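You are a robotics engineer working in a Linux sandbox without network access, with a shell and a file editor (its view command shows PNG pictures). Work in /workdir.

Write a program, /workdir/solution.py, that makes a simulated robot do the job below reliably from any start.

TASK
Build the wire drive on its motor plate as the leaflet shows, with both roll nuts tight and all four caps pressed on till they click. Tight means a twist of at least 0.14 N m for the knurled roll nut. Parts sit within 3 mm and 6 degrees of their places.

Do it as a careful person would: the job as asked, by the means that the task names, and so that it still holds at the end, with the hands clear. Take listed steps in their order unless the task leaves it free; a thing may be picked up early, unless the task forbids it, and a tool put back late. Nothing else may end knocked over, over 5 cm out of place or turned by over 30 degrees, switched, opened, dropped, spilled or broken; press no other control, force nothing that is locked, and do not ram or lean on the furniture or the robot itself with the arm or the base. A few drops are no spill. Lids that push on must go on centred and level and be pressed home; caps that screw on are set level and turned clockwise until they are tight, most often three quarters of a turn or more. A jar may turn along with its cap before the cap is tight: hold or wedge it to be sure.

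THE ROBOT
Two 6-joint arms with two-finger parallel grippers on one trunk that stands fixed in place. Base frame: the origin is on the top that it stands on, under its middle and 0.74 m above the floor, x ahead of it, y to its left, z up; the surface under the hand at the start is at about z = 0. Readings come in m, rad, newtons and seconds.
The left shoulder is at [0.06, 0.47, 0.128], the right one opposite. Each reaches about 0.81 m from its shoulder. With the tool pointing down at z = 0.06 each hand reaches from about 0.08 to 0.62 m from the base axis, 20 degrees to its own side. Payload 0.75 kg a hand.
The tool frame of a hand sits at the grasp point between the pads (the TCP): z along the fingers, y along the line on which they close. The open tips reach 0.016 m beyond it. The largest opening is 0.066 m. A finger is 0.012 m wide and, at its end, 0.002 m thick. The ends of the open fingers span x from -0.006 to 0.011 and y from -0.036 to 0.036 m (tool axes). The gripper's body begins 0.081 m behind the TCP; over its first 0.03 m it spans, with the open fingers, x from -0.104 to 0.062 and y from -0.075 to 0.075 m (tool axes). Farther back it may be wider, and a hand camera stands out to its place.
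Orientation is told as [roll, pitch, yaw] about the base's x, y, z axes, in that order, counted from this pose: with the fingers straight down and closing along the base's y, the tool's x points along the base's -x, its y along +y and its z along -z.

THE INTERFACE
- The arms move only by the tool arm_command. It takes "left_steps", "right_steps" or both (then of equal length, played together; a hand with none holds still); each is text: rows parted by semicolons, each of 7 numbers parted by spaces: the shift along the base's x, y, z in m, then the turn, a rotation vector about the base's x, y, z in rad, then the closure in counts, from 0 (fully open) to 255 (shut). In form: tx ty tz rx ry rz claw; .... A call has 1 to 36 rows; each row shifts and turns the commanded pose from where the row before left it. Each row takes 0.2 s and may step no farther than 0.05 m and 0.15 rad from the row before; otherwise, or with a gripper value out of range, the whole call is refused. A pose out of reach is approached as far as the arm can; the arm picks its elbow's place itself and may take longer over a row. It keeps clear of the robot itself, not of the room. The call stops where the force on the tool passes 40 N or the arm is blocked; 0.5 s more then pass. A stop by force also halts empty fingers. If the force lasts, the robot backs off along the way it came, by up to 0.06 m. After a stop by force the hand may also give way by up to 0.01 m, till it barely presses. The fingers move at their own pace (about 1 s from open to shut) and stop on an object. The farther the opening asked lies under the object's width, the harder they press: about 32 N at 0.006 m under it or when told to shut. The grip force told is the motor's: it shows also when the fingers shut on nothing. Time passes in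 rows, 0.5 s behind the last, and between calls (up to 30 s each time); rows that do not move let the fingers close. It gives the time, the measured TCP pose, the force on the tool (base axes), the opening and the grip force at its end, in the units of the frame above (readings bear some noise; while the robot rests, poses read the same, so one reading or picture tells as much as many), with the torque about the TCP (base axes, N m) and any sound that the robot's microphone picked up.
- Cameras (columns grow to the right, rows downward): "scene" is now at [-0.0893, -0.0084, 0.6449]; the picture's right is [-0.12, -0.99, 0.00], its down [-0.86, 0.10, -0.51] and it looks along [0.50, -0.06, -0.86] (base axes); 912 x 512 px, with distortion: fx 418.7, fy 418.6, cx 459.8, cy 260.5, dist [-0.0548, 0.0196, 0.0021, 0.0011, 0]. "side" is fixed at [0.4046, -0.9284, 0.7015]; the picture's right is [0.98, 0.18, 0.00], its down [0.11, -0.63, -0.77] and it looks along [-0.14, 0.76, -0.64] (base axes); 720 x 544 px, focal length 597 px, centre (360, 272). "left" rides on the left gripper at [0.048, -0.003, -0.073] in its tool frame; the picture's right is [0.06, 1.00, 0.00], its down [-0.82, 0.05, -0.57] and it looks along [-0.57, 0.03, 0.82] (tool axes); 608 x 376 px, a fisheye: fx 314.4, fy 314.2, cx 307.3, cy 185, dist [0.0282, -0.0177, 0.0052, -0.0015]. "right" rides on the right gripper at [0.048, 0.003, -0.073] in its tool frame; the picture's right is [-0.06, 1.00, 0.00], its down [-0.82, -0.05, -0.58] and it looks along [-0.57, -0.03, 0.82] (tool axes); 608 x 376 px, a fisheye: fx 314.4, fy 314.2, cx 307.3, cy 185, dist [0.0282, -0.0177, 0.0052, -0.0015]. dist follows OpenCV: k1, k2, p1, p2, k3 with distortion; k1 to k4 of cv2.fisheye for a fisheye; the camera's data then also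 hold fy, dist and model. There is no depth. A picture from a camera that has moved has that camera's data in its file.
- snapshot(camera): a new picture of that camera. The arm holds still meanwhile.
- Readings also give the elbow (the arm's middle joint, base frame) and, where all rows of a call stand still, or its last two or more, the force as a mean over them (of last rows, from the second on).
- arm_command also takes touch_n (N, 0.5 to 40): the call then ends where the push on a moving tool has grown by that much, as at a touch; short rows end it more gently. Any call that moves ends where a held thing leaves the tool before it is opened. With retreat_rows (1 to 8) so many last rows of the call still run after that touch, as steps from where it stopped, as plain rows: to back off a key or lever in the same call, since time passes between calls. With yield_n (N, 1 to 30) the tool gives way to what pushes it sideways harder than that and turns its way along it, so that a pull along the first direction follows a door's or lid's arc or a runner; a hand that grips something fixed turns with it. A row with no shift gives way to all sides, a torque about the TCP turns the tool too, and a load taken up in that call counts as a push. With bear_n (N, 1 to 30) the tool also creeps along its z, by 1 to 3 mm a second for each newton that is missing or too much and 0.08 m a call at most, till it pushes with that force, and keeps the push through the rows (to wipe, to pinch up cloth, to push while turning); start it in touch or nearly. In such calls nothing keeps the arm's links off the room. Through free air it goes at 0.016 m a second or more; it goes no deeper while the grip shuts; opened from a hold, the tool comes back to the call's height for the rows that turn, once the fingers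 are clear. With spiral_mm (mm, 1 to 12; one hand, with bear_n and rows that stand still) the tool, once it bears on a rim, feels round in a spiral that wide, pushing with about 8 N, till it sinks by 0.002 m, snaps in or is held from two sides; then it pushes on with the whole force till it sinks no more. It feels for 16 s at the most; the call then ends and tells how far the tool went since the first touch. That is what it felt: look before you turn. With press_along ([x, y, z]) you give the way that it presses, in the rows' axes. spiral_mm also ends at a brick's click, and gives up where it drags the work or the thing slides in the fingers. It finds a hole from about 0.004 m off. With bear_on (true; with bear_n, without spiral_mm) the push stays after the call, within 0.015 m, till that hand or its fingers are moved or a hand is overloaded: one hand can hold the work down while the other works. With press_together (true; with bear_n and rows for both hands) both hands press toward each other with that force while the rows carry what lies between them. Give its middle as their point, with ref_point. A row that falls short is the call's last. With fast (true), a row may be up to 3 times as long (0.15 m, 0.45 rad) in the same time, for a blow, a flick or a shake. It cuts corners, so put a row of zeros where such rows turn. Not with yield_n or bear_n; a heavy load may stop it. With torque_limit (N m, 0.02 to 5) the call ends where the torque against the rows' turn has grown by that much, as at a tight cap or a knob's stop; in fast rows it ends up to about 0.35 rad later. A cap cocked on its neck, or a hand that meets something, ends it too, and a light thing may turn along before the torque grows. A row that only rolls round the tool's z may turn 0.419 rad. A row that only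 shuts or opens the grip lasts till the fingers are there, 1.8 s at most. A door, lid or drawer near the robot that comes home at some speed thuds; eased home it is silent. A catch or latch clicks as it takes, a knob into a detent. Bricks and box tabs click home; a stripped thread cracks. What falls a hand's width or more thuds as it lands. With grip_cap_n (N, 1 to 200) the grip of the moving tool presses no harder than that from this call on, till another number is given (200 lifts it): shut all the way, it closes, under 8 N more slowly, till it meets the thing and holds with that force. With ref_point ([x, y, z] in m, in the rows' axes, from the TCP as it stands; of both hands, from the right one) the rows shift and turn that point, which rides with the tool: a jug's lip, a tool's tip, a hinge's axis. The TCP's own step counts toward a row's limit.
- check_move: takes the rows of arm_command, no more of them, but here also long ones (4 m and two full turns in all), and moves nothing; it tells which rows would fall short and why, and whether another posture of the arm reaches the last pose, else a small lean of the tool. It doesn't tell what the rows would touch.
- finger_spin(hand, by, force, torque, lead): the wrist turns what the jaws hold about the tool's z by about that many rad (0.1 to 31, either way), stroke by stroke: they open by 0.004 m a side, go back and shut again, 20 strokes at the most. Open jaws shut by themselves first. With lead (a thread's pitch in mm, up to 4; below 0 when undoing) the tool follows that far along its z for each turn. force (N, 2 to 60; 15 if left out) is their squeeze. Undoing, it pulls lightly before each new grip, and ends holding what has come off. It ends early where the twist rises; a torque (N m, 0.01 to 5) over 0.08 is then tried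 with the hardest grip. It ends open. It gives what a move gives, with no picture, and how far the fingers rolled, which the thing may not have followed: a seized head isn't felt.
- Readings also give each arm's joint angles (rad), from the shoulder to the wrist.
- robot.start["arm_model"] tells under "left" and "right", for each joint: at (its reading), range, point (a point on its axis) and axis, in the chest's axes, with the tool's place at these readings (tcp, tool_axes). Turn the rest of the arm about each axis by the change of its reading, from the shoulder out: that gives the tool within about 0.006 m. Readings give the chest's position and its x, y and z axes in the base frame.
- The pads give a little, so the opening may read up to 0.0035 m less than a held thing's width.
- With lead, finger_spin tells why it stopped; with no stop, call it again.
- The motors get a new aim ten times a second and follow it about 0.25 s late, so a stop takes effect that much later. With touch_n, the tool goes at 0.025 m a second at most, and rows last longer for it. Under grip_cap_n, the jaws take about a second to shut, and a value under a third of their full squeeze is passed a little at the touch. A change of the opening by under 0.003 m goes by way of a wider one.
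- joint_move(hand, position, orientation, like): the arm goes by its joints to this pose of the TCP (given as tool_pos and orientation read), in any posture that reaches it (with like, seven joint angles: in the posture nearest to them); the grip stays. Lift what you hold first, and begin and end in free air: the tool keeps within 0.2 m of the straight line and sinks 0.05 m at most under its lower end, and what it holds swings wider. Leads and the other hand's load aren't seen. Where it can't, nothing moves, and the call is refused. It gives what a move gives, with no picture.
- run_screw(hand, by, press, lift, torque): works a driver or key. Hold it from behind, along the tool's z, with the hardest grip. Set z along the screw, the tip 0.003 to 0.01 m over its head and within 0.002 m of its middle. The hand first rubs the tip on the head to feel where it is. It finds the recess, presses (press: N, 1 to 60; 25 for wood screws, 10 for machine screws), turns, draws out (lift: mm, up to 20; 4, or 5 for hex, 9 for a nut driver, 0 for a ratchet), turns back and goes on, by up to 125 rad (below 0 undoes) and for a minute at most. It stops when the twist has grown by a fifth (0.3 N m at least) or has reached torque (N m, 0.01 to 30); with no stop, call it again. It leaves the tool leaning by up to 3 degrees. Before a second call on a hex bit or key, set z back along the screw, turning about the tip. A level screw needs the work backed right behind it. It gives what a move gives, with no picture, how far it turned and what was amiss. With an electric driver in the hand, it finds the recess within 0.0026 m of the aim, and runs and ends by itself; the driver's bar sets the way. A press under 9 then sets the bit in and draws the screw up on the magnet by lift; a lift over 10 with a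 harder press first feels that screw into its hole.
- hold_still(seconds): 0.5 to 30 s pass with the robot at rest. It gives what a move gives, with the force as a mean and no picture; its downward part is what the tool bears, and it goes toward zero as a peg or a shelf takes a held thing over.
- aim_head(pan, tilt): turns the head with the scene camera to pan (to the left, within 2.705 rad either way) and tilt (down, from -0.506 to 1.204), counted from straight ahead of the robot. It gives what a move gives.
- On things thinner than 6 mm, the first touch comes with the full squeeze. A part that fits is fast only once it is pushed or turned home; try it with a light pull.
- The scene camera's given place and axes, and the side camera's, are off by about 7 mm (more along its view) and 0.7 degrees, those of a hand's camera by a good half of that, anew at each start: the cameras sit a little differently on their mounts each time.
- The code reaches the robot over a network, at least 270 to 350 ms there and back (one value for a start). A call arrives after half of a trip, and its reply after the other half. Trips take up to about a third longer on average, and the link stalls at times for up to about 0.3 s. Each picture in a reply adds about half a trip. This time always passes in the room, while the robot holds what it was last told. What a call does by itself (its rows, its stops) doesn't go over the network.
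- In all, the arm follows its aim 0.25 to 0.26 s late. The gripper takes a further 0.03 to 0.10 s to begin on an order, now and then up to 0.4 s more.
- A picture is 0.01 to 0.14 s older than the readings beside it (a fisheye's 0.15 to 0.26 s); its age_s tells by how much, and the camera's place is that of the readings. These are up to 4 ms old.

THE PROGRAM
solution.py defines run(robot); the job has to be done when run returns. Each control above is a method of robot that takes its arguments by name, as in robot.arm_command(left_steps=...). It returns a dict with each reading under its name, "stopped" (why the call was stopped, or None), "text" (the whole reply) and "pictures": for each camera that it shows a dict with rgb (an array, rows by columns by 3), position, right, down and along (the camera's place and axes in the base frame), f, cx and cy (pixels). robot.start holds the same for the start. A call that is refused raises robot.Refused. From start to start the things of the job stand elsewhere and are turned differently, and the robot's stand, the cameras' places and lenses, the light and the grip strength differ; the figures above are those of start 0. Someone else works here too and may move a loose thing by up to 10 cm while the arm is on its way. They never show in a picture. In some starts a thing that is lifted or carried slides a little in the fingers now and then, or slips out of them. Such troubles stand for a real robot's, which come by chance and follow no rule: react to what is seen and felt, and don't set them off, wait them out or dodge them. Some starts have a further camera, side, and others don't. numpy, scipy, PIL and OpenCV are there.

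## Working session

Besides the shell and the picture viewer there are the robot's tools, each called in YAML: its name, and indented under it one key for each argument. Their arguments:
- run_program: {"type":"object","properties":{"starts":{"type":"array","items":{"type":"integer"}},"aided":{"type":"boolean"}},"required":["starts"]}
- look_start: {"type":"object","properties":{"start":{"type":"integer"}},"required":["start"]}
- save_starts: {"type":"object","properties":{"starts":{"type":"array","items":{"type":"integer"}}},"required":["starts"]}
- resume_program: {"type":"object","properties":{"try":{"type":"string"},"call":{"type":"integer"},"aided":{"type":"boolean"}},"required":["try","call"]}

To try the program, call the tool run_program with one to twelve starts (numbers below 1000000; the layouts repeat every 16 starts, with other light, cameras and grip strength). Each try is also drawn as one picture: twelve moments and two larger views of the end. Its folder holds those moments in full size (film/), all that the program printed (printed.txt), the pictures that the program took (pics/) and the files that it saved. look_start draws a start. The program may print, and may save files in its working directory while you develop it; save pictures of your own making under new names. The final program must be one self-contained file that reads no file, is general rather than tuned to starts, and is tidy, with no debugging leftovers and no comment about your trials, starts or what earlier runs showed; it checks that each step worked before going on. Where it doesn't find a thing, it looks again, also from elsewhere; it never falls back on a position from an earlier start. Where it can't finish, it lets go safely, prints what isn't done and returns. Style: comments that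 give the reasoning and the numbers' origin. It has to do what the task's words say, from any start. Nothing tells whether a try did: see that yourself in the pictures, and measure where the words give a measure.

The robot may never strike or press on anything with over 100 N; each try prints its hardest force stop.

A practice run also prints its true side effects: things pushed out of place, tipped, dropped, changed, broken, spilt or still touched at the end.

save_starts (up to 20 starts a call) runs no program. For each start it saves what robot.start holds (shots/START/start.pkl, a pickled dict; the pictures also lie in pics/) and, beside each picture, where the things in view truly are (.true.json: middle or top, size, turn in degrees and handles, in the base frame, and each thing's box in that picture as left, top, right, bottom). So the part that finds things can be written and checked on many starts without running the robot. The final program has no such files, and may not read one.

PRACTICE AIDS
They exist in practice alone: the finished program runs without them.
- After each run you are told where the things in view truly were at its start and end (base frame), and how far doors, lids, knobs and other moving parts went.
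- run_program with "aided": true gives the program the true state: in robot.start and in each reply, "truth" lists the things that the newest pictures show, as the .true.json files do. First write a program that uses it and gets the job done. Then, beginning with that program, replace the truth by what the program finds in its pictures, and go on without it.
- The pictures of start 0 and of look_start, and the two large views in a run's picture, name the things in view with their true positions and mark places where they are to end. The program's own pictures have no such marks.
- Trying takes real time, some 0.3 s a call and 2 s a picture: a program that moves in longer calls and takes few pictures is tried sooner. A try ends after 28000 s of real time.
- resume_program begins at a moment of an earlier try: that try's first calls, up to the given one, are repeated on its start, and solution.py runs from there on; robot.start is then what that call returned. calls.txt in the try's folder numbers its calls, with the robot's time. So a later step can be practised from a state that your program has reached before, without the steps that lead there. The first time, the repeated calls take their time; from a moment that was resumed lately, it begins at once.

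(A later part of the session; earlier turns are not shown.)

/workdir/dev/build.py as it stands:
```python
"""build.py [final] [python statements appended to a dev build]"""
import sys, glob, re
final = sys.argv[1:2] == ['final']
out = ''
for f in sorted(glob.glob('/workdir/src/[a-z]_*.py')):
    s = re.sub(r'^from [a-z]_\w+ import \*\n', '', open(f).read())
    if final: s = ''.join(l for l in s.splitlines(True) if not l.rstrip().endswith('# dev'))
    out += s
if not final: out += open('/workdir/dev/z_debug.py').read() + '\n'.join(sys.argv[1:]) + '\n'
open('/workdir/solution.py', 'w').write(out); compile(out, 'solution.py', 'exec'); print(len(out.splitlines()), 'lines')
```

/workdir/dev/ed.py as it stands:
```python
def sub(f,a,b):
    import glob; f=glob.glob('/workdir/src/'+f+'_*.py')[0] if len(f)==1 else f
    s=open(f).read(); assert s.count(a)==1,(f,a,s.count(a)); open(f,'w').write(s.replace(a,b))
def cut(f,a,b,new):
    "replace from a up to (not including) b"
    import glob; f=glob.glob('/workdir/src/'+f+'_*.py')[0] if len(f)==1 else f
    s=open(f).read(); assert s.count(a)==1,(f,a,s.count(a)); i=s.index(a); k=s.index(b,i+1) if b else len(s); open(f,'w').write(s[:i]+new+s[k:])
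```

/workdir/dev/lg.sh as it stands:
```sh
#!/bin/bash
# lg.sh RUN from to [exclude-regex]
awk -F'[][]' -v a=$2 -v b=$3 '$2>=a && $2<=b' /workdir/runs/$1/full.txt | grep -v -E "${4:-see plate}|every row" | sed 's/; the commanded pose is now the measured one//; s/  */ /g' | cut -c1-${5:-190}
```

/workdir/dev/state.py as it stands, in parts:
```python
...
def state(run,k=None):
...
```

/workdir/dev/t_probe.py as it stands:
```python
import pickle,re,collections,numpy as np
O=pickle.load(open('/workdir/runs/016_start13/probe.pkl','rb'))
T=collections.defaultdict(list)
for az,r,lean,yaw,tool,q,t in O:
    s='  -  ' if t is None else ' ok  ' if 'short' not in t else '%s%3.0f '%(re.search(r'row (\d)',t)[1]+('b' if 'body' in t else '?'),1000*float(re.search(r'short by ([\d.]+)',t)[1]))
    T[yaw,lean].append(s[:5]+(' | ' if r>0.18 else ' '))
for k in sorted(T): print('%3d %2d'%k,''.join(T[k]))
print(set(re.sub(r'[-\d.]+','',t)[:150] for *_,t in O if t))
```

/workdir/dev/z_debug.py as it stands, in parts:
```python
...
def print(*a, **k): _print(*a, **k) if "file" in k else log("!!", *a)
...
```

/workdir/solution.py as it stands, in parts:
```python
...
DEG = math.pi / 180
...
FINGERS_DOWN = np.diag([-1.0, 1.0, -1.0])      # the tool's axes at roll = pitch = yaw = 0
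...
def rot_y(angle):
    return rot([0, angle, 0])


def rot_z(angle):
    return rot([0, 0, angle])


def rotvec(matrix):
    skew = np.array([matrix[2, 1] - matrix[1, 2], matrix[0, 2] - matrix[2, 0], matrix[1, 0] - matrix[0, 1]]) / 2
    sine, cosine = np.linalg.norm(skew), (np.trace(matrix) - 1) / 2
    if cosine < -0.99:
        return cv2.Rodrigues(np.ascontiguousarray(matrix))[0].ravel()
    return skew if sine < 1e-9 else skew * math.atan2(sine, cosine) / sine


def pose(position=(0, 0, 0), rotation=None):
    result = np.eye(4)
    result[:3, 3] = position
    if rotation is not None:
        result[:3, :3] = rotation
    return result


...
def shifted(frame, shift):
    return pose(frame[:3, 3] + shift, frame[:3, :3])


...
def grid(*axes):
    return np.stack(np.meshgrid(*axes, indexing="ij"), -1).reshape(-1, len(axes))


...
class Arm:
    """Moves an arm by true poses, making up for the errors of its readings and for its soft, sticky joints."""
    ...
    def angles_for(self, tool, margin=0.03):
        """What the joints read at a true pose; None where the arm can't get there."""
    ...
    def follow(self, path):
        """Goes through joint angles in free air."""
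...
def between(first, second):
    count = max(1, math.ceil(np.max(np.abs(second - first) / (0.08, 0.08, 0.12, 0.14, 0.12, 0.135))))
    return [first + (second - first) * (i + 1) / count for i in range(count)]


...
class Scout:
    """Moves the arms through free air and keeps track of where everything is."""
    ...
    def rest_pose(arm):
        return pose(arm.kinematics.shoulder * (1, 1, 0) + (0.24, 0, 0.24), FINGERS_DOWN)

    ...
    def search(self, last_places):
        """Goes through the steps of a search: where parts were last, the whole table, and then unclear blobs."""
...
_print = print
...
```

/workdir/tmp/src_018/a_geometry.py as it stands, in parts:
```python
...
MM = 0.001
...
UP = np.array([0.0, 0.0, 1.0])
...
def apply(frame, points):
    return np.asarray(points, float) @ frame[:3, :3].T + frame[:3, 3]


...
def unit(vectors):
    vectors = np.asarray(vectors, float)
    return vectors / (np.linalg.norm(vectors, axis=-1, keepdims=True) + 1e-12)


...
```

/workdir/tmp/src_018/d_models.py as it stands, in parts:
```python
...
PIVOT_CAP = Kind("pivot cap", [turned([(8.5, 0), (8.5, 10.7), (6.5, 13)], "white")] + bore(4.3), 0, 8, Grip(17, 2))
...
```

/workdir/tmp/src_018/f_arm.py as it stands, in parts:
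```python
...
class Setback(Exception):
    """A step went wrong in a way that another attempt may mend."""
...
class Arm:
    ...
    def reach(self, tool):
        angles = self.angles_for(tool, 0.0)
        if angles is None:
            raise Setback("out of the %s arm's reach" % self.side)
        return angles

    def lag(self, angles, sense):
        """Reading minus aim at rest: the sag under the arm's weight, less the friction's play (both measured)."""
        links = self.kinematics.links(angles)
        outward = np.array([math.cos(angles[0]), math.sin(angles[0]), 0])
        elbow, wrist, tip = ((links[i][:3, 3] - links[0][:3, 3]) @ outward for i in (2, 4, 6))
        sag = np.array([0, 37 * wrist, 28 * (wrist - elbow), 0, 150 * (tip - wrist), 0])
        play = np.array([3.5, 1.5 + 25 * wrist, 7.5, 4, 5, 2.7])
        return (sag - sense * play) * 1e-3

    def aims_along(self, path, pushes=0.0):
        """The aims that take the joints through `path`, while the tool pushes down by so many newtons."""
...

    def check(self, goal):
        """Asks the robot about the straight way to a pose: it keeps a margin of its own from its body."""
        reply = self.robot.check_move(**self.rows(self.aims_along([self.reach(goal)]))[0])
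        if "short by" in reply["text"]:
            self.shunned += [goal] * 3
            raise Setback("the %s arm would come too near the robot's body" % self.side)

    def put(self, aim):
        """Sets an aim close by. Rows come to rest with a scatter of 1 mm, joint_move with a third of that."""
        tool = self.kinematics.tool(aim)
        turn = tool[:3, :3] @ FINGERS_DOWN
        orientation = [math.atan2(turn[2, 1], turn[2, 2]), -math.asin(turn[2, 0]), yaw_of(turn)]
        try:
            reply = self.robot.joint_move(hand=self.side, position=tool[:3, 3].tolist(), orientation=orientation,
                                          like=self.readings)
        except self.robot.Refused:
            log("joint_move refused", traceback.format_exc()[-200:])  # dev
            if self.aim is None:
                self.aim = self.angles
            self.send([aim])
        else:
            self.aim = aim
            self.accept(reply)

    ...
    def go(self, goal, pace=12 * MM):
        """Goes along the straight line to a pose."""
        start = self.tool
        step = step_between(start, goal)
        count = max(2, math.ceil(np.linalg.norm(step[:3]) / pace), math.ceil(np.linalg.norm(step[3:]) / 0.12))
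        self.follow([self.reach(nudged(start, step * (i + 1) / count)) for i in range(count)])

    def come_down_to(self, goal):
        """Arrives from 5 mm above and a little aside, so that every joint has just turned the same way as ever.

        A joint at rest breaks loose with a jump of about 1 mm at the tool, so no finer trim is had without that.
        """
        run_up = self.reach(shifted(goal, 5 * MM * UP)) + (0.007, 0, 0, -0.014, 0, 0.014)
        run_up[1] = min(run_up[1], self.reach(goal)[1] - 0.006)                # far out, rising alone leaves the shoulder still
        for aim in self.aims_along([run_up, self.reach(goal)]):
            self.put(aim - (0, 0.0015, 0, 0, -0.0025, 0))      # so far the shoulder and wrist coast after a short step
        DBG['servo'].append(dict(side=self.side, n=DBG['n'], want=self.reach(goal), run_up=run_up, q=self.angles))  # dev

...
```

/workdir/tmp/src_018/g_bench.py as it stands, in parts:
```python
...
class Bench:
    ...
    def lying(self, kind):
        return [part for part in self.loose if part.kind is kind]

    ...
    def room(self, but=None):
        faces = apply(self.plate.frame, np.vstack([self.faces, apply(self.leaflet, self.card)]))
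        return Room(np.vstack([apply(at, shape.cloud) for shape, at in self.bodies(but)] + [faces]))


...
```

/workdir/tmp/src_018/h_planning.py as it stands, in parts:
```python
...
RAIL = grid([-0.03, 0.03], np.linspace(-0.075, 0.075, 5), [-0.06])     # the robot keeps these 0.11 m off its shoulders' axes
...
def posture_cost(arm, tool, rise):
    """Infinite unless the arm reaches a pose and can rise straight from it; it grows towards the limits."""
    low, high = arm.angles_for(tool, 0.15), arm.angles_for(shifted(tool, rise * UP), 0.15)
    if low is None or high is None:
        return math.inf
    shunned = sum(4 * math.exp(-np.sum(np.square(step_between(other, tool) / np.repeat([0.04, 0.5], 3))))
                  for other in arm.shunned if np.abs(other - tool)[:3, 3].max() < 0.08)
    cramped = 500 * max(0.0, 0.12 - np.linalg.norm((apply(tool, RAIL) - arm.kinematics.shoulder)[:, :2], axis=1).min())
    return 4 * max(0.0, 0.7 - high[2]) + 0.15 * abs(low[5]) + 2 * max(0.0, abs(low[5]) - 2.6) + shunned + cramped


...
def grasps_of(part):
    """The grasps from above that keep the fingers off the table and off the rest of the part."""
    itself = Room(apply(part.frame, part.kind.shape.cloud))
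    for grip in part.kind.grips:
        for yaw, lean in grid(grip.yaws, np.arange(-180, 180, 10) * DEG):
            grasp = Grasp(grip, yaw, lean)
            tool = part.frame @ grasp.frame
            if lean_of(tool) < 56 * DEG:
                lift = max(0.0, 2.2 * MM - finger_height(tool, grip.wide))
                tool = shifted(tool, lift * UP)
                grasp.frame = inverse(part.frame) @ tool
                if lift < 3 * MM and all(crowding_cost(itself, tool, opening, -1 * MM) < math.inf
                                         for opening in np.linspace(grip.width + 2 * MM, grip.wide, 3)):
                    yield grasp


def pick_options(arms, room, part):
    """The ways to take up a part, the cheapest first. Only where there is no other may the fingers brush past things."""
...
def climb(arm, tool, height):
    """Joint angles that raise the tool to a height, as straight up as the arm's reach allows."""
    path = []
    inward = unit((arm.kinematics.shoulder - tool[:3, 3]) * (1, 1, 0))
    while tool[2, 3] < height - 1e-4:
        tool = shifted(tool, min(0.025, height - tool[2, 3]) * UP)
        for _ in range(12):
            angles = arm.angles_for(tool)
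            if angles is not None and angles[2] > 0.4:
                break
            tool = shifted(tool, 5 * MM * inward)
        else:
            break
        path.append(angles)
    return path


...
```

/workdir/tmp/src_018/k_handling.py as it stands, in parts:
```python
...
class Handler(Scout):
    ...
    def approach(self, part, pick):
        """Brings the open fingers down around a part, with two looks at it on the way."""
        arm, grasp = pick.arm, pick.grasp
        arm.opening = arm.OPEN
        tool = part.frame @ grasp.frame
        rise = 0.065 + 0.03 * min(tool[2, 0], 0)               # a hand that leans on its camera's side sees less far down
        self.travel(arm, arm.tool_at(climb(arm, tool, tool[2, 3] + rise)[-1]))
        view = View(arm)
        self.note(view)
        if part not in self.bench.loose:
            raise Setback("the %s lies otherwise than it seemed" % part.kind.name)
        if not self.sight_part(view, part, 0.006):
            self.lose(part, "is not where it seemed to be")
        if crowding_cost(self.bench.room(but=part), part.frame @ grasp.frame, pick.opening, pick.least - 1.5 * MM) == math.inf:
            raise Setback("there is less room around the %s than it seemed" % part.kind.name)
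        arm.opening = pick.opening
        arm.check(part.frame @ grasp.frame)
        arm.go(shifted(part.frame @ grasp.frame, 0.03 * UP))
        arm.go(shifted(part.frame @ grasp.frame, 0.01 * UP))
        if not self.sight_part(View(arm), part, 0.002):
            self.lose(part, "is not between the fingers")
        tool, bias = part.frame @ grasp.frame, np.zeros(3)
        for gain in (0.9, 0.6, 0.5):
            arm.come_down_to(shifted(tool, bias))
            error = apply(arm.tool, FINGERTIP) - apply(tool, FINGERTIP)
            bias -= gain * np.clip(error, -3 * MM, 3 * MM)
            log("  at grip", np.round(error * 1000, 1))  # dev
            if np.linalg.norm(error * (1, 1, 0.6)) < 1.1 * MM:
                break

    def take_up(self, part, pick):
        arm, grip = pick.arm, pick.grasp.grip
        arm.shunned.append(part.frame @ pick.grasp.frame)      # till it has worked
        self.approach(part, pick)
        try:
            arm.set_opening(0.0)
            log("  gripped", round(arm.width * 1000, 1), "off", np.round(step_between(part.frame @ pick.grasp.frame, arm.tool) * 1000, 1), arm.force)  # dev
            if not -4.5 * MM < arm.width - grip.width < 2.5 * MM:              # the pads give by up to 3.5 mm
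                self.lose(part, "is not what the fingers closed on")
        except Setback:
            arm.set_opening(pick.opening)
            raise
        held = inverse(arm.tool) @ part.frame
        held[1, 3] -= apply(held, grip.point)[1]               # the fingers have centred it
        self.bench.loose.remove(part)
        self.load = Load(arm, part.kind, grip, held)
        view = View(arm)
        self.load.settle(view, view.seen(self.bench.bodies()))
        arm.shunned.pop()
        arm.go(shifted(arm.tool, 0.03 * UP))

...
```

```bash
cd /workdir/dev; cat ../tmp/probe.py; python3 t_probe.py | cut -c1-140
```

```text
def _run(robot):
    arm = Arm(robot, "right"); K = arm.kinematics; out = []
    rest = arm.angles_for(Scout.rest_pose(arm)); d = np.r_[arm.angles[0], rest[1:5], arm.angles[5]]
    arm.follow(between(arm.angles, d) + between(d, rest))
    _print(K.limits.round(2).tolist(), K.upper_arm, K.forearm, K.hand)
    for az, r, lean, yaw in grid([0, 62, 90], [.105, .115, .125, .14, .155, .17, .19], [0, 15, 30, 45, 60], [0, 90, 180]):
        if yaw == 90 and lean > 30: continue
        H = rot_z(az * DEG); turn = H @ rot_y(lean * DEG) @ rot_z(yaw * 0.94 * DEG) @ FINGERS_DOWN
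        tip = K.shoulder * (1, 1, 0) + H @ (r, 0, 0.006); tool = pose(tip - turn @ FINGERTIP, turn); q = arm.angles_for(tool, 0.0)
        if q is None: out.append((az, r, lean, yaw, tool, K.solve(tool), None)); continue
        way = [K.tool(arm.aim), shifted(tool, H @ (0.1, 0, 0.1)), shifted(tool, H @ (0.08, 0, 0)), tool]
        rows = ["%f %f %f %f %f %f 115" % (*(b - a)[:3, 3], *rotvec(b[:3, :3] @ a[:3, :3].T)) for a, b in zip(way, way[1:])]
        half = pose(way[1][:3, 3], H @ rot_z(yaw * 0.47 * DEG) @ FINGERS_DOWN); way.insert(1, half)
        rows = ["%f %f %f %f %f %f 115" % (*(b - a)[:3, 3], *rotvec(b[:3, :3] @ a[:3, :3].T)) for a, b in zip(way, way[1:])]
        out.append((az, r, lean, yaw, tool, q, robot.check_move(right_steps="; ".join(rows))["text"]))
    pickle.dump(out, open("probe.pkl", "wb"))
  0  0 4b 30 4b 20 4b 11  ok    ok    ok    ok   | 4b 30 4b 20 4b 10  ok    ok    ok    ok   | 4b 29 4b 19 4b  9  ok    ok    ok    ok   | 
  0 15 4b 12  ok    ok    ok    ok    ok    ok   | 4b 13  ok    ok    ok    ok    ok    ok   | 4b 10  ok    ok    ok    ok    ok    ok   | 
  0 30  ok    ok    ok    ok    ok    ok    ok   | 4b  5  ok    ok    ok    ok    ok    ok   |  ok    ok    ok    ok    ok    ok    ok   | 
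  0 45  ok    ok    ok    ok    ok    ok    ok   |  ok    ok    ok    ok    ok    ok    ok   |  ok    ok    ok    ok    ok    ok   3b 37 | 
  0 60  ok    ok    ok    ok    ok    ok    ok   |  ok    ok    ok    ok    ok    ok    ok   |  ok    ok    ok    ok    ok   3b 78 3b 82 | 
 90  0 4b 69 4b 59 4b 49 4b 34 4b 19 4b  4  ok   | 4b 69 4b 60 4b 50 4b 36 4b 20 4b  5  ok   | 4b 66 4b 56 4b 46 4b 31 4b 16  ok    ok   | 
 90 15 4b 50 4b 40 4b 30 4b 15  ok    ok    ok   | 4b 51 4b 41 4b 31 4b 16  ok    ok    ok   | 4b 46 4b 37 4b 28 4b 13  ok    ok    ok   | 
 90 30 4b 33 4b 24 4b 14  ok    ok    ok    ok   | 4b 36 4b 26 4b 16  ok    ok    ok    ok   | 4b 36 4b 26 4b 15  ok    ok    ok    ok   | 
180  0 4b 55 4b 45 4b 34 4b 19 4b  4  ok    ok   | 4b 55 4b 45 4b 35 4b 21 4b  6  ok    ok   | 4b 55 4b 45 4b 35 4b 20 4b  5  ok    ok   | 
180 15 4b 24 4b 14 4b  4  ok    ok    ok    ok   | 4b 25 4b 15 4b  5  ok    ok    ok    ok   | 4b 14  ok    ok    ok    ok    ok    ok   | 
180 30 4b 12  ok    ok    ok    ok    ok    ok   | 4b 12  ok    ok    ok    ok    ok    ok   |  ok    ok    ok    ok    ok    ok    ok   | 
180 45 4b  6  ok    ok    ok    ok    ok    ok   | 4b  6  ok    ok    ok    ok    ok    ok   |  ok    ok    ok    ok    ok    ok    ok   | 
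180 60  ok    ok    ok    ok    ok    ok    ok   |  ok    ok    ok    ok    ok    ok    ok   |  ok    ok    ok    ok    ok    ok    ok   | 
{"right hand would fall short: row  (row : the arm would meet the robot's body; short by  m and  rad; no clear posture reaches the last pose
```

```bash
cd /workdir; cat > tmp/probe2.py <<'E'
def _run(robot):
    arm = Arm(robot, "right"); K = arm.kinematics
    rest = arm.angles_for(Scout.rest_pose(arm)); d = np.r_[arm.angles[0], rest[1:5], arm.angles[5]]
    arm.follow(between(arm.angles, d) + between(d, rest))
    for claw, lean, yaw in grid([0, 115], [0, 20, 30, 40, 50], [0, 20]):
        o = []
        for z in (.02, .035, .05, .07, .09, .12, .17, .24):
            H = rot_z(62 * DEG); turn = H @ rot_z(yaw * DEG) @ rot_y(lean * DEG) @ FINGERS_DOWN
            tool = pose(K.shoulder * (1, 1, 0) + H @ (.09, 0, z), turn)
            way = [K.tool(arm.aim), shifted(tool, H @ (0.13, 0, 0.05)), shifted(tool, H @ (0.1, 0, 0)), tool]
            rows = ["%f %f %f %f %f %f %d" % (*(b - a)[:3, 3], *rotvec(b[:3, :3] @ a[:3, :3].T), claw) for a, b in zip(way, way[1:])]
            t = robot.check_move(right_steps="; ".join(rows))["text"]; m = re.search(r'row (\d): (.*?); short by ([\d.]+)', t)
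            o.append('%s%s%3.0f' % (m[1], 'b' if 'body' in m[2] else '?', 90 + 1000 * float(m[3])) if m else ' ok  ')
        _print(claw, lean, yaw, *o)
E
cp solution.py tmp/sol_018.py; python3 dev/build.py "$(cat tmp/probe2.py)"
```

```text
2455 lines
```

run_program:
  starts: [13]
  aided: true

```text
start 13: the program ran to its end; ended at 61 s after 163 calls; force stops 0; side effects: none; picture: runs/019_start13/film.png
truly, at the start (base frame, m): motor pinion middle [0.294, 0.311, 0.012], turned 101.0 degrees; inlet guide middle [0.291, 0.355, 0.015], turned -176.0 degrees; middle guide middle [0.374, -0.134, 0.015], turned 118.0 degrees; outlet guide middle [0.587, -0.395, 0.015], turned 29.0 degrees; drive gear middle [0.189, 0.195, 0.011], turned 38.0 degrees; grooved feed roll middle [0.416, 0.297, 0.006], turned 19.0 degrees; pressure arm middle [0.578, 0.32, 0.015], turned -175.0 degrees; smooth pressure roll middle [0.419, 0.214, 0.006], turned -77.0 degrees; spring tensioner middle [0.329, 0.417, 0.011], turned -4.0 degrees; drive gear middle [0.111, -0.202, 0.011], turned 7.0 degrees; grooved feed roll middle [0.201, -0.187, 0.006], turned 154.0 degrees; pressure arm middle [0.408, -0.311, 0.015], turned -77.0 degrees; smooth pressure roll middle [0.219, -0.414, 0.006], turned -89.0 degrees; spring tensioner middle [0.355, -0.481, 0.011], turned -111.0 degrees; knurled roll nut middle [0.17, 0.352, 0.008], turned 36.0 degrees; pivot cap middle [0.386, 0.372, 0.007], turned -54.0 degrees
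truly, at the end (base frame, m): motor pinion middle [0.294, 0.311, 0.012], turned 101.0 degrees; inlet guide middle [0.291, 0.355, 0.015], turned -176.0 degrees; middle guide middle [0.374, -0.134, 0.015], turned 118.0 degrees; outlet guide middle [0.587, -0.395, 0.015], turned 29.0 degrees; drive gear middle [0.189, 0.195, 0.011], turned 38.0 degrees; grooved feed roll middle [0.416, 0.297, 0.006], turned 19.0 degrees; pressure arm middle [0.578, 0.32, 0.015], turned -175.0 degrees; smooth pressure roll middle [0.419, 0.214, 0.006], turned -77.0 degrees; spring tensioner middle [0.329, 0.417, 0.011], turned -4.0 degrees; drive gear middle [0.111, -0.202, 0.011], turned 7.0 degrees; grooved feed roll middle [0.201, -0.187, 0.006], turned 154.0 degrees; pressure arm middle [0.408, -0.311, 0.015], turned -77.0 degrees; smooth pressure roll middle [0.219, -0.414, 0.006], turned -89.0 degrees; spring tensioner middle [0.355, -0.481, 0.011], turned -111.0 degrees; knurled roll nut middle [0.17, 0.352, 0.008], turned 36.0 degrees; pivot cap middle [0.386, 0.372, 0.007], turned -54.0 degrees
0 0 0 3b139 3b137 3b129 3b126 3b123  ok    ok    ok  
0 0 20 3b143 3b143 3b137 3b129 3b123  ok    ok    ok  
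0 20 0 3b121 3b125 3b126 3b126 3b126  ok    ok    ok  
0 20 20 3b126 3b126 3b124 3b124 3b124  ok    ok    ok  
0 30 0 3b118 3b125 3b129 3b129 3b129  ok    ok    ok  
0 30 20 3b122 3b125 3b126 3b126 3b126  ok    ok    ok  
0 40 0 3b116 3b126 3b130 3b130 3b129  ok    ok   1?134
0 40 20 3b120 3b125 3b128 3b128 3b128  ok    ok   1?126
0 50 0 3b116 3b129 3b130 3b131 3b127  ok    ok   1?164
0 50 20 3b118 3b128 3b128 3b128 3b128  ok    ok   1?159
115 0 0 3b139 3b137 3b129 3b126 3b123  ok    ok    ok  
115 0 20 3b143 3b143 3b137 3b129 3b123  ok    ok    ok  
115 20 0 3b121 3b125 3b126 3b126 3b126  ok    ok    ok  
115 20 20 3b126 3b126 3b124 3b124 3b124  ok    ok    ok  
115 30 0 3b118 3b125 3b129 3b129 3b129  ok    ok    ok  
115 30 20 3b122 3b125 3b126 3b126 3b126  ok    ok    ok  
115 40 0 3b116 3b126 3b130 3b130 3b129  ok    ok   1?134
115 40 20 3b120 3b125 3b128 3b128 3b128  ok    ok   1?126
115 50 0 3b116 3b129 3b130 3b131 3b127  ok    ok   1?164
115 50 20 3b118 3b128 3b128 3b128 3b128  ok    ok   1?159
t=8 real=38 cpu=2
```

```bash
cd /workdir/dev; python3 - <<'E'
from ed import *
sub('f','''    def lag(self''','''    def too_close(self, angles):
        """How far the TCP is inside the margin that the robot keeps from the arm's turret (check_move's, and 6 mm)."""
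        x, y, z = self.kinematics.tool(angles)[:3, 3] - self.kinematics.shoulder * (1, 1, 0)
        return max(0.0, np.interp(z, [0.01, 0.035], [0.11, 0.142]) - math.hypot(x, y))

    def above(self, tool, rise):
        """A pose so much higher, and further out if the turret is in the way."""
        tool = shifted(tool, rise * UP)
        angles, outward = self.angles_for(tool), unit((tool[:3, 3] - self.kinematics.shoulder) * (1, 1, 0))
        return tool if angles is None else shifted(tool, self.too_close(angles) * outward)

    def lag(self''')
sub('f','self.reach(shifted(goal, 5 * MM * UP)) +','self.reach(self.above(goal, 5 * MM)) +')
sub('h','''    cramped = 500 * max(0.0, 0.12 - np.linalg.norm((apply(tool, RAIL) - arm.kinematics.shoulder)[:, :2], axis=1).min())
''','''    rail = apply(arm.kinematics.tool(low), RAIL) - arm.kinematics.shoulder
    cramped = 500 * max(arm.too_close(low), 0.118 - np.linalg.norm(rail[:, :2], axis=1).min())
''')
sub('h','''        tool = shifted(tool, min(0.025, height - tool[2, 3]) * UP)
''','''        tool = arm.above(tool, min(0.025, height - tool[2, 3]))
''')
sub('k','''        arm.check(part.frame @ grasp.frame)
        arm.go(shifted(part.frame @ grasp.frame, 0.03 * UP))
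        arm.go(shifted(part.frame @ grasp.frame, 0.01 * UP))
''','''        tool = part.frame @ grasp.frame
        arm.check(arm.above(tool, 0.03), arm.above(tool, 0.01), tool)
        arm.go(arm.above(tool, 0.03))
        arm.go(arm.above(tool, 0.01))
''')
sub('k','''        arm.shunned.pop()
        arm.go(shifted(arm.tool, 0.03 * UP))''','''        arm.shunned.pop()
        arm.go(arm.above(arm.tool, 0.03))''')
cut('f','    def check(self','    def put(self','''    def check(self, *way):
        """Asks the robot about the way through some poses: it keeps margins of its own from its body."""
        reply = self.robot.check_move(**self.rows(self.aims_along([self.reach(tool) for tool in way]))[0])
        if "short by" in reply["text"]:
            self.shunned += [way[-1]] * 3
            raise Setback("the %s arm would come too near the robot's body" % self.side)

''')
E
python3 - <<'E'
from state import *
import time
j=state('018_start29',12); b=j.bench; a=j.arms[1]; part=min(b.lying(PIVOT_CAP),key=lambda p:p.frame[1,3])
for extra in (0,0.02,-0.02,0.035):
  a.errors[2]+=extra
  for p in pick_options(j.arms,b.room(but=part),part)[:3]:
    t=part.frame@p.grasp.frame; o=[]
    for r in (0,.005,.01,.03,.065):
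        k=a.kinematics.tool(a.reach(a.above(t,r) if r else t))[:3,3]; o.append('%.0f/%.0f'%(1e3*np.linalg.norm((k-a.kinematics.shoulder)[:2]),1e3*k[2]))
    print(extra,'%.1f'%p.cost,round(p.grasp.lean/DEG),p.opening,p.least,*o)
  a.errors[2]-=extra
E
./lg.sh 018_start27 690 835 "see plate|see held|over" 120 | head -40;  ./lg.sh 018_start27 835 900 "see plate|see held" 120 | tail -12
```

```text
0 5.3 40 0.036000000000000004 0.002 128/19 128/24 134/29 142/49 142/84
0 6.0 30 0.036000000000000004 0.002 126/20 129/25 135/30 142/50 142/85
0.02 5.3 40 0.036000000000000004 0.002 136/20 136/25 135/30 142/50 142/86
0.02 6.0 30 0.036000000000000004 0.002 134/22 134/27 138/32 142/52 142/88
-0.02 5.5 40 0.036000000000000004 0.002 120/18 127/23 133/28 142/48 142/82
-0.02 7.4 30 0.036000000000000004 0.002 118/18 127/23 133/28 142/48 142/83
0.035 5.3 40 0.036000000000000004 0.002 142/20 141/25 141/31 142/51 142/88
0.035 6.0 30 0.036000000000000004 0.002 140/23 140/28 140/33 142/54 142/90
[690] moved in hand 0 [-0.1 0.1 -0. 0. -0. -0.2]
[704] lower [13. 9.4 5.3 1.6 -0.7 -1.3] [ 1.8 3.1 15.6]
[710] see seated outlet guide 0.75 90 [ 0. 0.5 -0.4 -12.9 4. -8.9]
[710] TRUE [0.325, -0.132, 0.085] [0.07, 0.1] yaw 90.0 tilt 0 off [-2. -7. 0.]
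[710] checkpoint 8
[710] ## middle guide [ 0.415 -0.291] right cost 0.9 lean 0 final t=1237 real=2078 cpu=191
[713] see middle guide 0.62 91 [-0. 0. -0.7 0.3 1.2 0.5]
[719] see middle guide 0.71 87 [ 0.2 -0.3 -0.7 -0.6 2.5 -2.7]
[721] at grip [-0.1 -0.3 0.6]
[722] gripped 10.9 off [-0. -0.6 -0.1 0.1 -0.9 -2.2] [2.2 0. 6. ]
[723] moved in hand 1 [ 0.1 0.1 -0. 0. -0. -0.4]
[735] moved in hand 39 [-0.3 -0. -0.4 0. 5.8 -0.1]
[738] true held [-0. -7. 1.] tilt 6
[741] true held [-0. -6. -0.] tilt 6
[744] lower [12.2 8.1 6.7 6.8] [ 2.6 3.9 14.5]
[747] true held [-1. -7. 1.] tilt 6
[750] lower [13.2 8. 6.6 6.7] [ 2.6 4.8 15.2]
[753] true held [ 0. -7. -0.] tilt 6
[756] lower [13. 8.6 6.4 6.4] [ 2.2 5.2 14.5]
[757] lower [6.4 6.5] [ 1.4 2.6 17.2]
[760] true held [-0. -7. -1.] tilt 6
[763] true held [-0. -7. 1.] tilt 6
[766] true held [ 0. -6. 1.] tilt 6
[769] lower [13.2 9.1 6.7 6.9] [ 1.7 4.2 15.2]
[772] true held [ 0. -8. 1.] tilt 6
[775] lower [13. 8.6 6.4 7.2] [ 0.6 3.7 15.2]
[778] true held [ 0. -6. 1.] tilt 6
[781] lower [13.1 9. 7.2 7. ] [ 2.7 4.9 15.3]
[784] true held [-0. -6. 0.] tilt 6
[787] lower [12.5 8.3 7.1 6.7] [ 4. 5.5 14.7]
[790] true held [ 0. -6. 1.] tilt 6
[793] lower [12.2 7.9 6.8 7.4] [ 2.9 5.3 15.1]
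[796] true held [-1. -6. 1.] tilt 6
[798] lower [12. 9.1 7.7] [ 4. 6.6 12.2]
[801] true held [-0. -6. -1.] tilt 6
[804] true held [-0. -7. -1.] tilt 6
[807] lower [13. 8.3 6.5 6.6] [ 3.1 4.2 15.3]
[810] true held [-0. -6. 0.] tilt 6
[813] lower [12.9 8.7 6.8 6.2] [ 4.1 5. 13.8]
[814] lower [6.2 6.3] [ 0.6 1.4 16.5]
[862] at grip [ 0.4 -0.6 0.4]
[863] gripped 11.0 off [ 0.6 -0.4 0.1 1.5 -0.9 4.7] [0.5 2.1 4.2]
[864] moved in hand 3 [-0.3 0.1 -0. 0. -0. -0.8]
[874] over [ 0.59 -0.25 0.55] learnt [ 0. -0.1 0.1] bias [0. 0. 0.]
[877] over [-0.64 -0.05 0.01] learnt [ 0.1 0. -0.1] bias [-0.5 0.2 -0.3]
[880] over [ 0.44 -0.2 -0.11] learnt [-0.1 0.1 0. ] bias [-0.1 0.2 -0.4]
[885] lower [12.1 9. 4.4 0.6 -1.4 -1.3] [ 3.1 6.5 14.7]
[891] see seated middle guide 0.73 82 [ -0. 0.2 0.3 -5.2 -7.1 -19.3]
[891] TRUE [0.325, -0.05, 0.085] [0.07, 0.1] yaw -90.0 tilt 0 off [ 0. -7. 0.]
[891] checkpoint 9
[891] ## inlet guide [0.311 0.355] left cost 0.6 lean 0 final t=1466 real=2339 cpu=224
[896] see inlet guide 0.83 92 [-0.1 0.6 1.5 -2.4 -0.1 -0.3]
```

```bash
cd /workdir/dev; cat > t_tip.py <<'E'
import sys,re,glob
for pat in sys.argv[1:]:
  for d in sorted(glob.glob(f'/workdir/runs/{pat}*')):
    L=open(d+'/full.txt').read().split('\n'); lows=0
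    for i,l in enumerate(L):
        if '##' in l: lows=0; tl='TILT' in l
        if ' lower ' in l: lows+=1
        m=re.match(r'\[(\d+)\]\s+moved in hand (\d+) \[(.*)\]',l)
        s=re.search(r'see held ([a-z ]+) (\d\.\d+) (\d\.\d+)',L[i-1])
        if m and s and not tl:
            v=m[3].split(); t=re.search(r'true held .*tilt (\d+)',L[i+1])
            print(d.split('/')[-1][1:].replace('_start','/'),m[1],s[1][:11],s[2],s[3],'chi',m[2],'dz',v[2],'tip',v[4],'true',t[1] if t else '-','L%d'%lows,end=' | ')
E
python3 t_tip.py 015 017 018
```

```text
15/1 155 motor pinio 0.37 0.61 chi 18 dz 0.9 tip 3.9 true 5 L7 | 15/1 262 motor pinio 0.46 0.65 chi 15 dz 0.1 tip 3.4 true 4 L1 | 15/1 300 motor pinio 0.51 0.68 chi 13 dz 0.1 tip 3.1 true 4 L7 | 15/1 458 drive gear 0.25 0.65 chi 89 dz 0. tip -0.4 true - L0 | 15/1 1168 orange pres 0.55 0.72 chi 12 dz 0.1 tip 2.7 true - L0 | 15/12 274 feed roll 0.39 0.78 chi 178 dz -0.8 tip 11.3 true 11 L1 | 15/12 361 roll nut 0.22 0.71 chi 43 dz -3.7 tip -3. true - L0 | 15/12 1229 spring tens 0.60 0.78 chi 15 dz -0.4 tip 1.6 true 3 L0 | 15/14 148 motor pinio 0.32 0.58 chi 40 dz 0.2 tip 6. true 6 L6 | 15/14 281 motor pinio 0.31 0.62 chi 45 dz 0.6 tip 5.4 true 7 L3 | 15/14 338 motor pinio 0.41 0.60 chi 16 dz -0.1 tip 0. true 3 L15 | 15/14 1244 pressure ro 0.22 0.85 chi 342 dz -5.2 tip 0.1 true 0 L0 | 15/14 1332 pressure ro 0.27 0.82 chi 730 dz -1.3 tip -26.3 true 29 L28 | 15/3 815 inlet guide 0.56 0.80 chi 26 dz -2. tip 0.8 true - L0 | 15/3 849 yellow pres 0.70 0.83 chi 17 dz -0.2 tip -1.6 true - L0 | 15/4 747 middle guid 0.55 0.69 chi 38 dz -0.3 tip 5.3 true - L0 | 15/7 133 motor pinio 0.37 0.55 chi 12 dz -0. tip 1.7 true 5 L3 | 15/7 981 middle guid 0.53 0.67 chi 49 dz 0.1 tip 5.9 true 1 L0 | 15/7 1130 orange pres 0.54 0.73 chi 27 dz -0.3 tip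 -2. true 4 L0 | 15/8 156 drive gear 0.30 0.58 chi 48 dz -0.3 tip 0.2 true - L0 | 15/8 1122 roll cap 0.24 0.74 chi 30 dz -2.3 tip 0.7 true - L0 | 17/0 162 motor pinio 0.35 0.71 chi 27 dz -0.3 tip -0.8 true - L0 | 17/0 395 feed roll 0.39 0.71 chi 114 dz 0.1 tip 9.6 true 11 L2 | 17/0 756 roll nut 0.25 0.71 chi 26 dz -2.4 tip 1.1 true - L0 | 17/0 1486 orange pres 0.63 0.81 chi 22 dz -0.3 tip -1.9 true - L0 | 17/0 1732 pressure ro 0.33 0.78 chi 87 dz -4.4 tip 0.3 true - L0 | 17/2 237 drive gear 0.18 0.55 chi 1360 dz 0.8 tip -23.2 true 22 L0 | 17/2 328 feed roll 0.61 0.78 chi 29 dz -0.2 tip 5. true 5 L1 | 17/2 376 feed roll 0.55 0.75 chi 67 dz 0.1 tip 7.3 true 7 L1 | 18/1 177 drive gear 0.25 0.49 chi 75 dz -0.3 tip -0.2 true - L0 | 18/1 243 drive gear 0.27 0.60 chi 165 dz -5.1 tip 0.4 true - L0 | 18/16 263 feed roll 0.52 0.75 chi 60 dz -0.2 tip 7.3 true 8 L1 | 18/2 225 drive gear 0.17 0.52 chi 1154 dz -0.2 tip -21.8 true 22 L0 | 18/2 232 drive gear 0.50 0.68 chi 16 dz -0.5 tip -0.8 true - L0 | 18/22 220 drive gear 0.41 0.63 chi 15 dz -0.1 tip -0.4 true - L0 | 18/22 368 feed roll 0.33 0.71 chi 225 dz 0.1 tip 13.4 true 15 L2 | 18/22 432 feed roll 0.41 0.73 chi 197 dz 0. tip 12.7 true 14 L2 | 18/22 994 inlet guide 0.50 0.68 chi 15 dz -2.7 tip -1.5 true - L0 | 18/22 1417 spring tens 0.50 0.69 chi 30 dz -0.6 tip 2.3 true 3 L0 | 18/23 316 feed roll 0.59 0.75 chi 17 dz 0.6 tip 3.6 true 5 L2 | 18/23 788 middle guid 0.44 0.71 chi 39 dz -3.8 tip -0.3 true - L0 | 18/23 915 orange pres 0.56 0.74 chi 54 dz -0.2 tip -3.7 true 4 L0 | 18/24 710 middle guid 0.54 0.67 chi 18 dz -0.2 tip 6.1 true - L0 | 18/27 735 middle guid 0.56 0.70 chi 39 dz -0.4 tip 5.8 true - L0 | 18/27 842 middle guid 0.47 0.71 chi 89 dz 0.7 tip -6.2 true 6 L16 | 18/27 948 yellow pres 0.25 0.65 chi 112 dz -4. tip -2.6 true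 3 L0 | 18/3 900 inlet guide 0.50 0.84 chi 57 dz -3.6 tip -0.1 true - L0 | 18/31 321 feed roll 0.66 0.80 chi 16 dz 0.1 tip 3.8 true 4 L1 | 18/31 340 feed roll 0.62 0.80 chi 14 dz -1.3 tip 1.2 true - L4 | 18/31 1289 spring tens 0.38 0.76 chi 96 dz -1.3 tip 4. true 45 L0 | 18/4 943 middle guid 0.55 0.69 chi 43 dz -0.3 tip 5.2 true - L0 | 
```

```bash
cd /workdir && wc -l src/*
```

```text
   212 src/a_geometry.py
   133 src/b_shapes.py
   190 src/c_edges.py
   198 src/d_models.py
    97 src/e_calibration.py
   237 src/f_arm.py
   101 src/g_bench.py
   265 src/h_planning.py
   259 src/i_finding.py
   223 src/j_scout.py
   170 src/k_handling.py
   283 src/l_job.py
  2368 total
```

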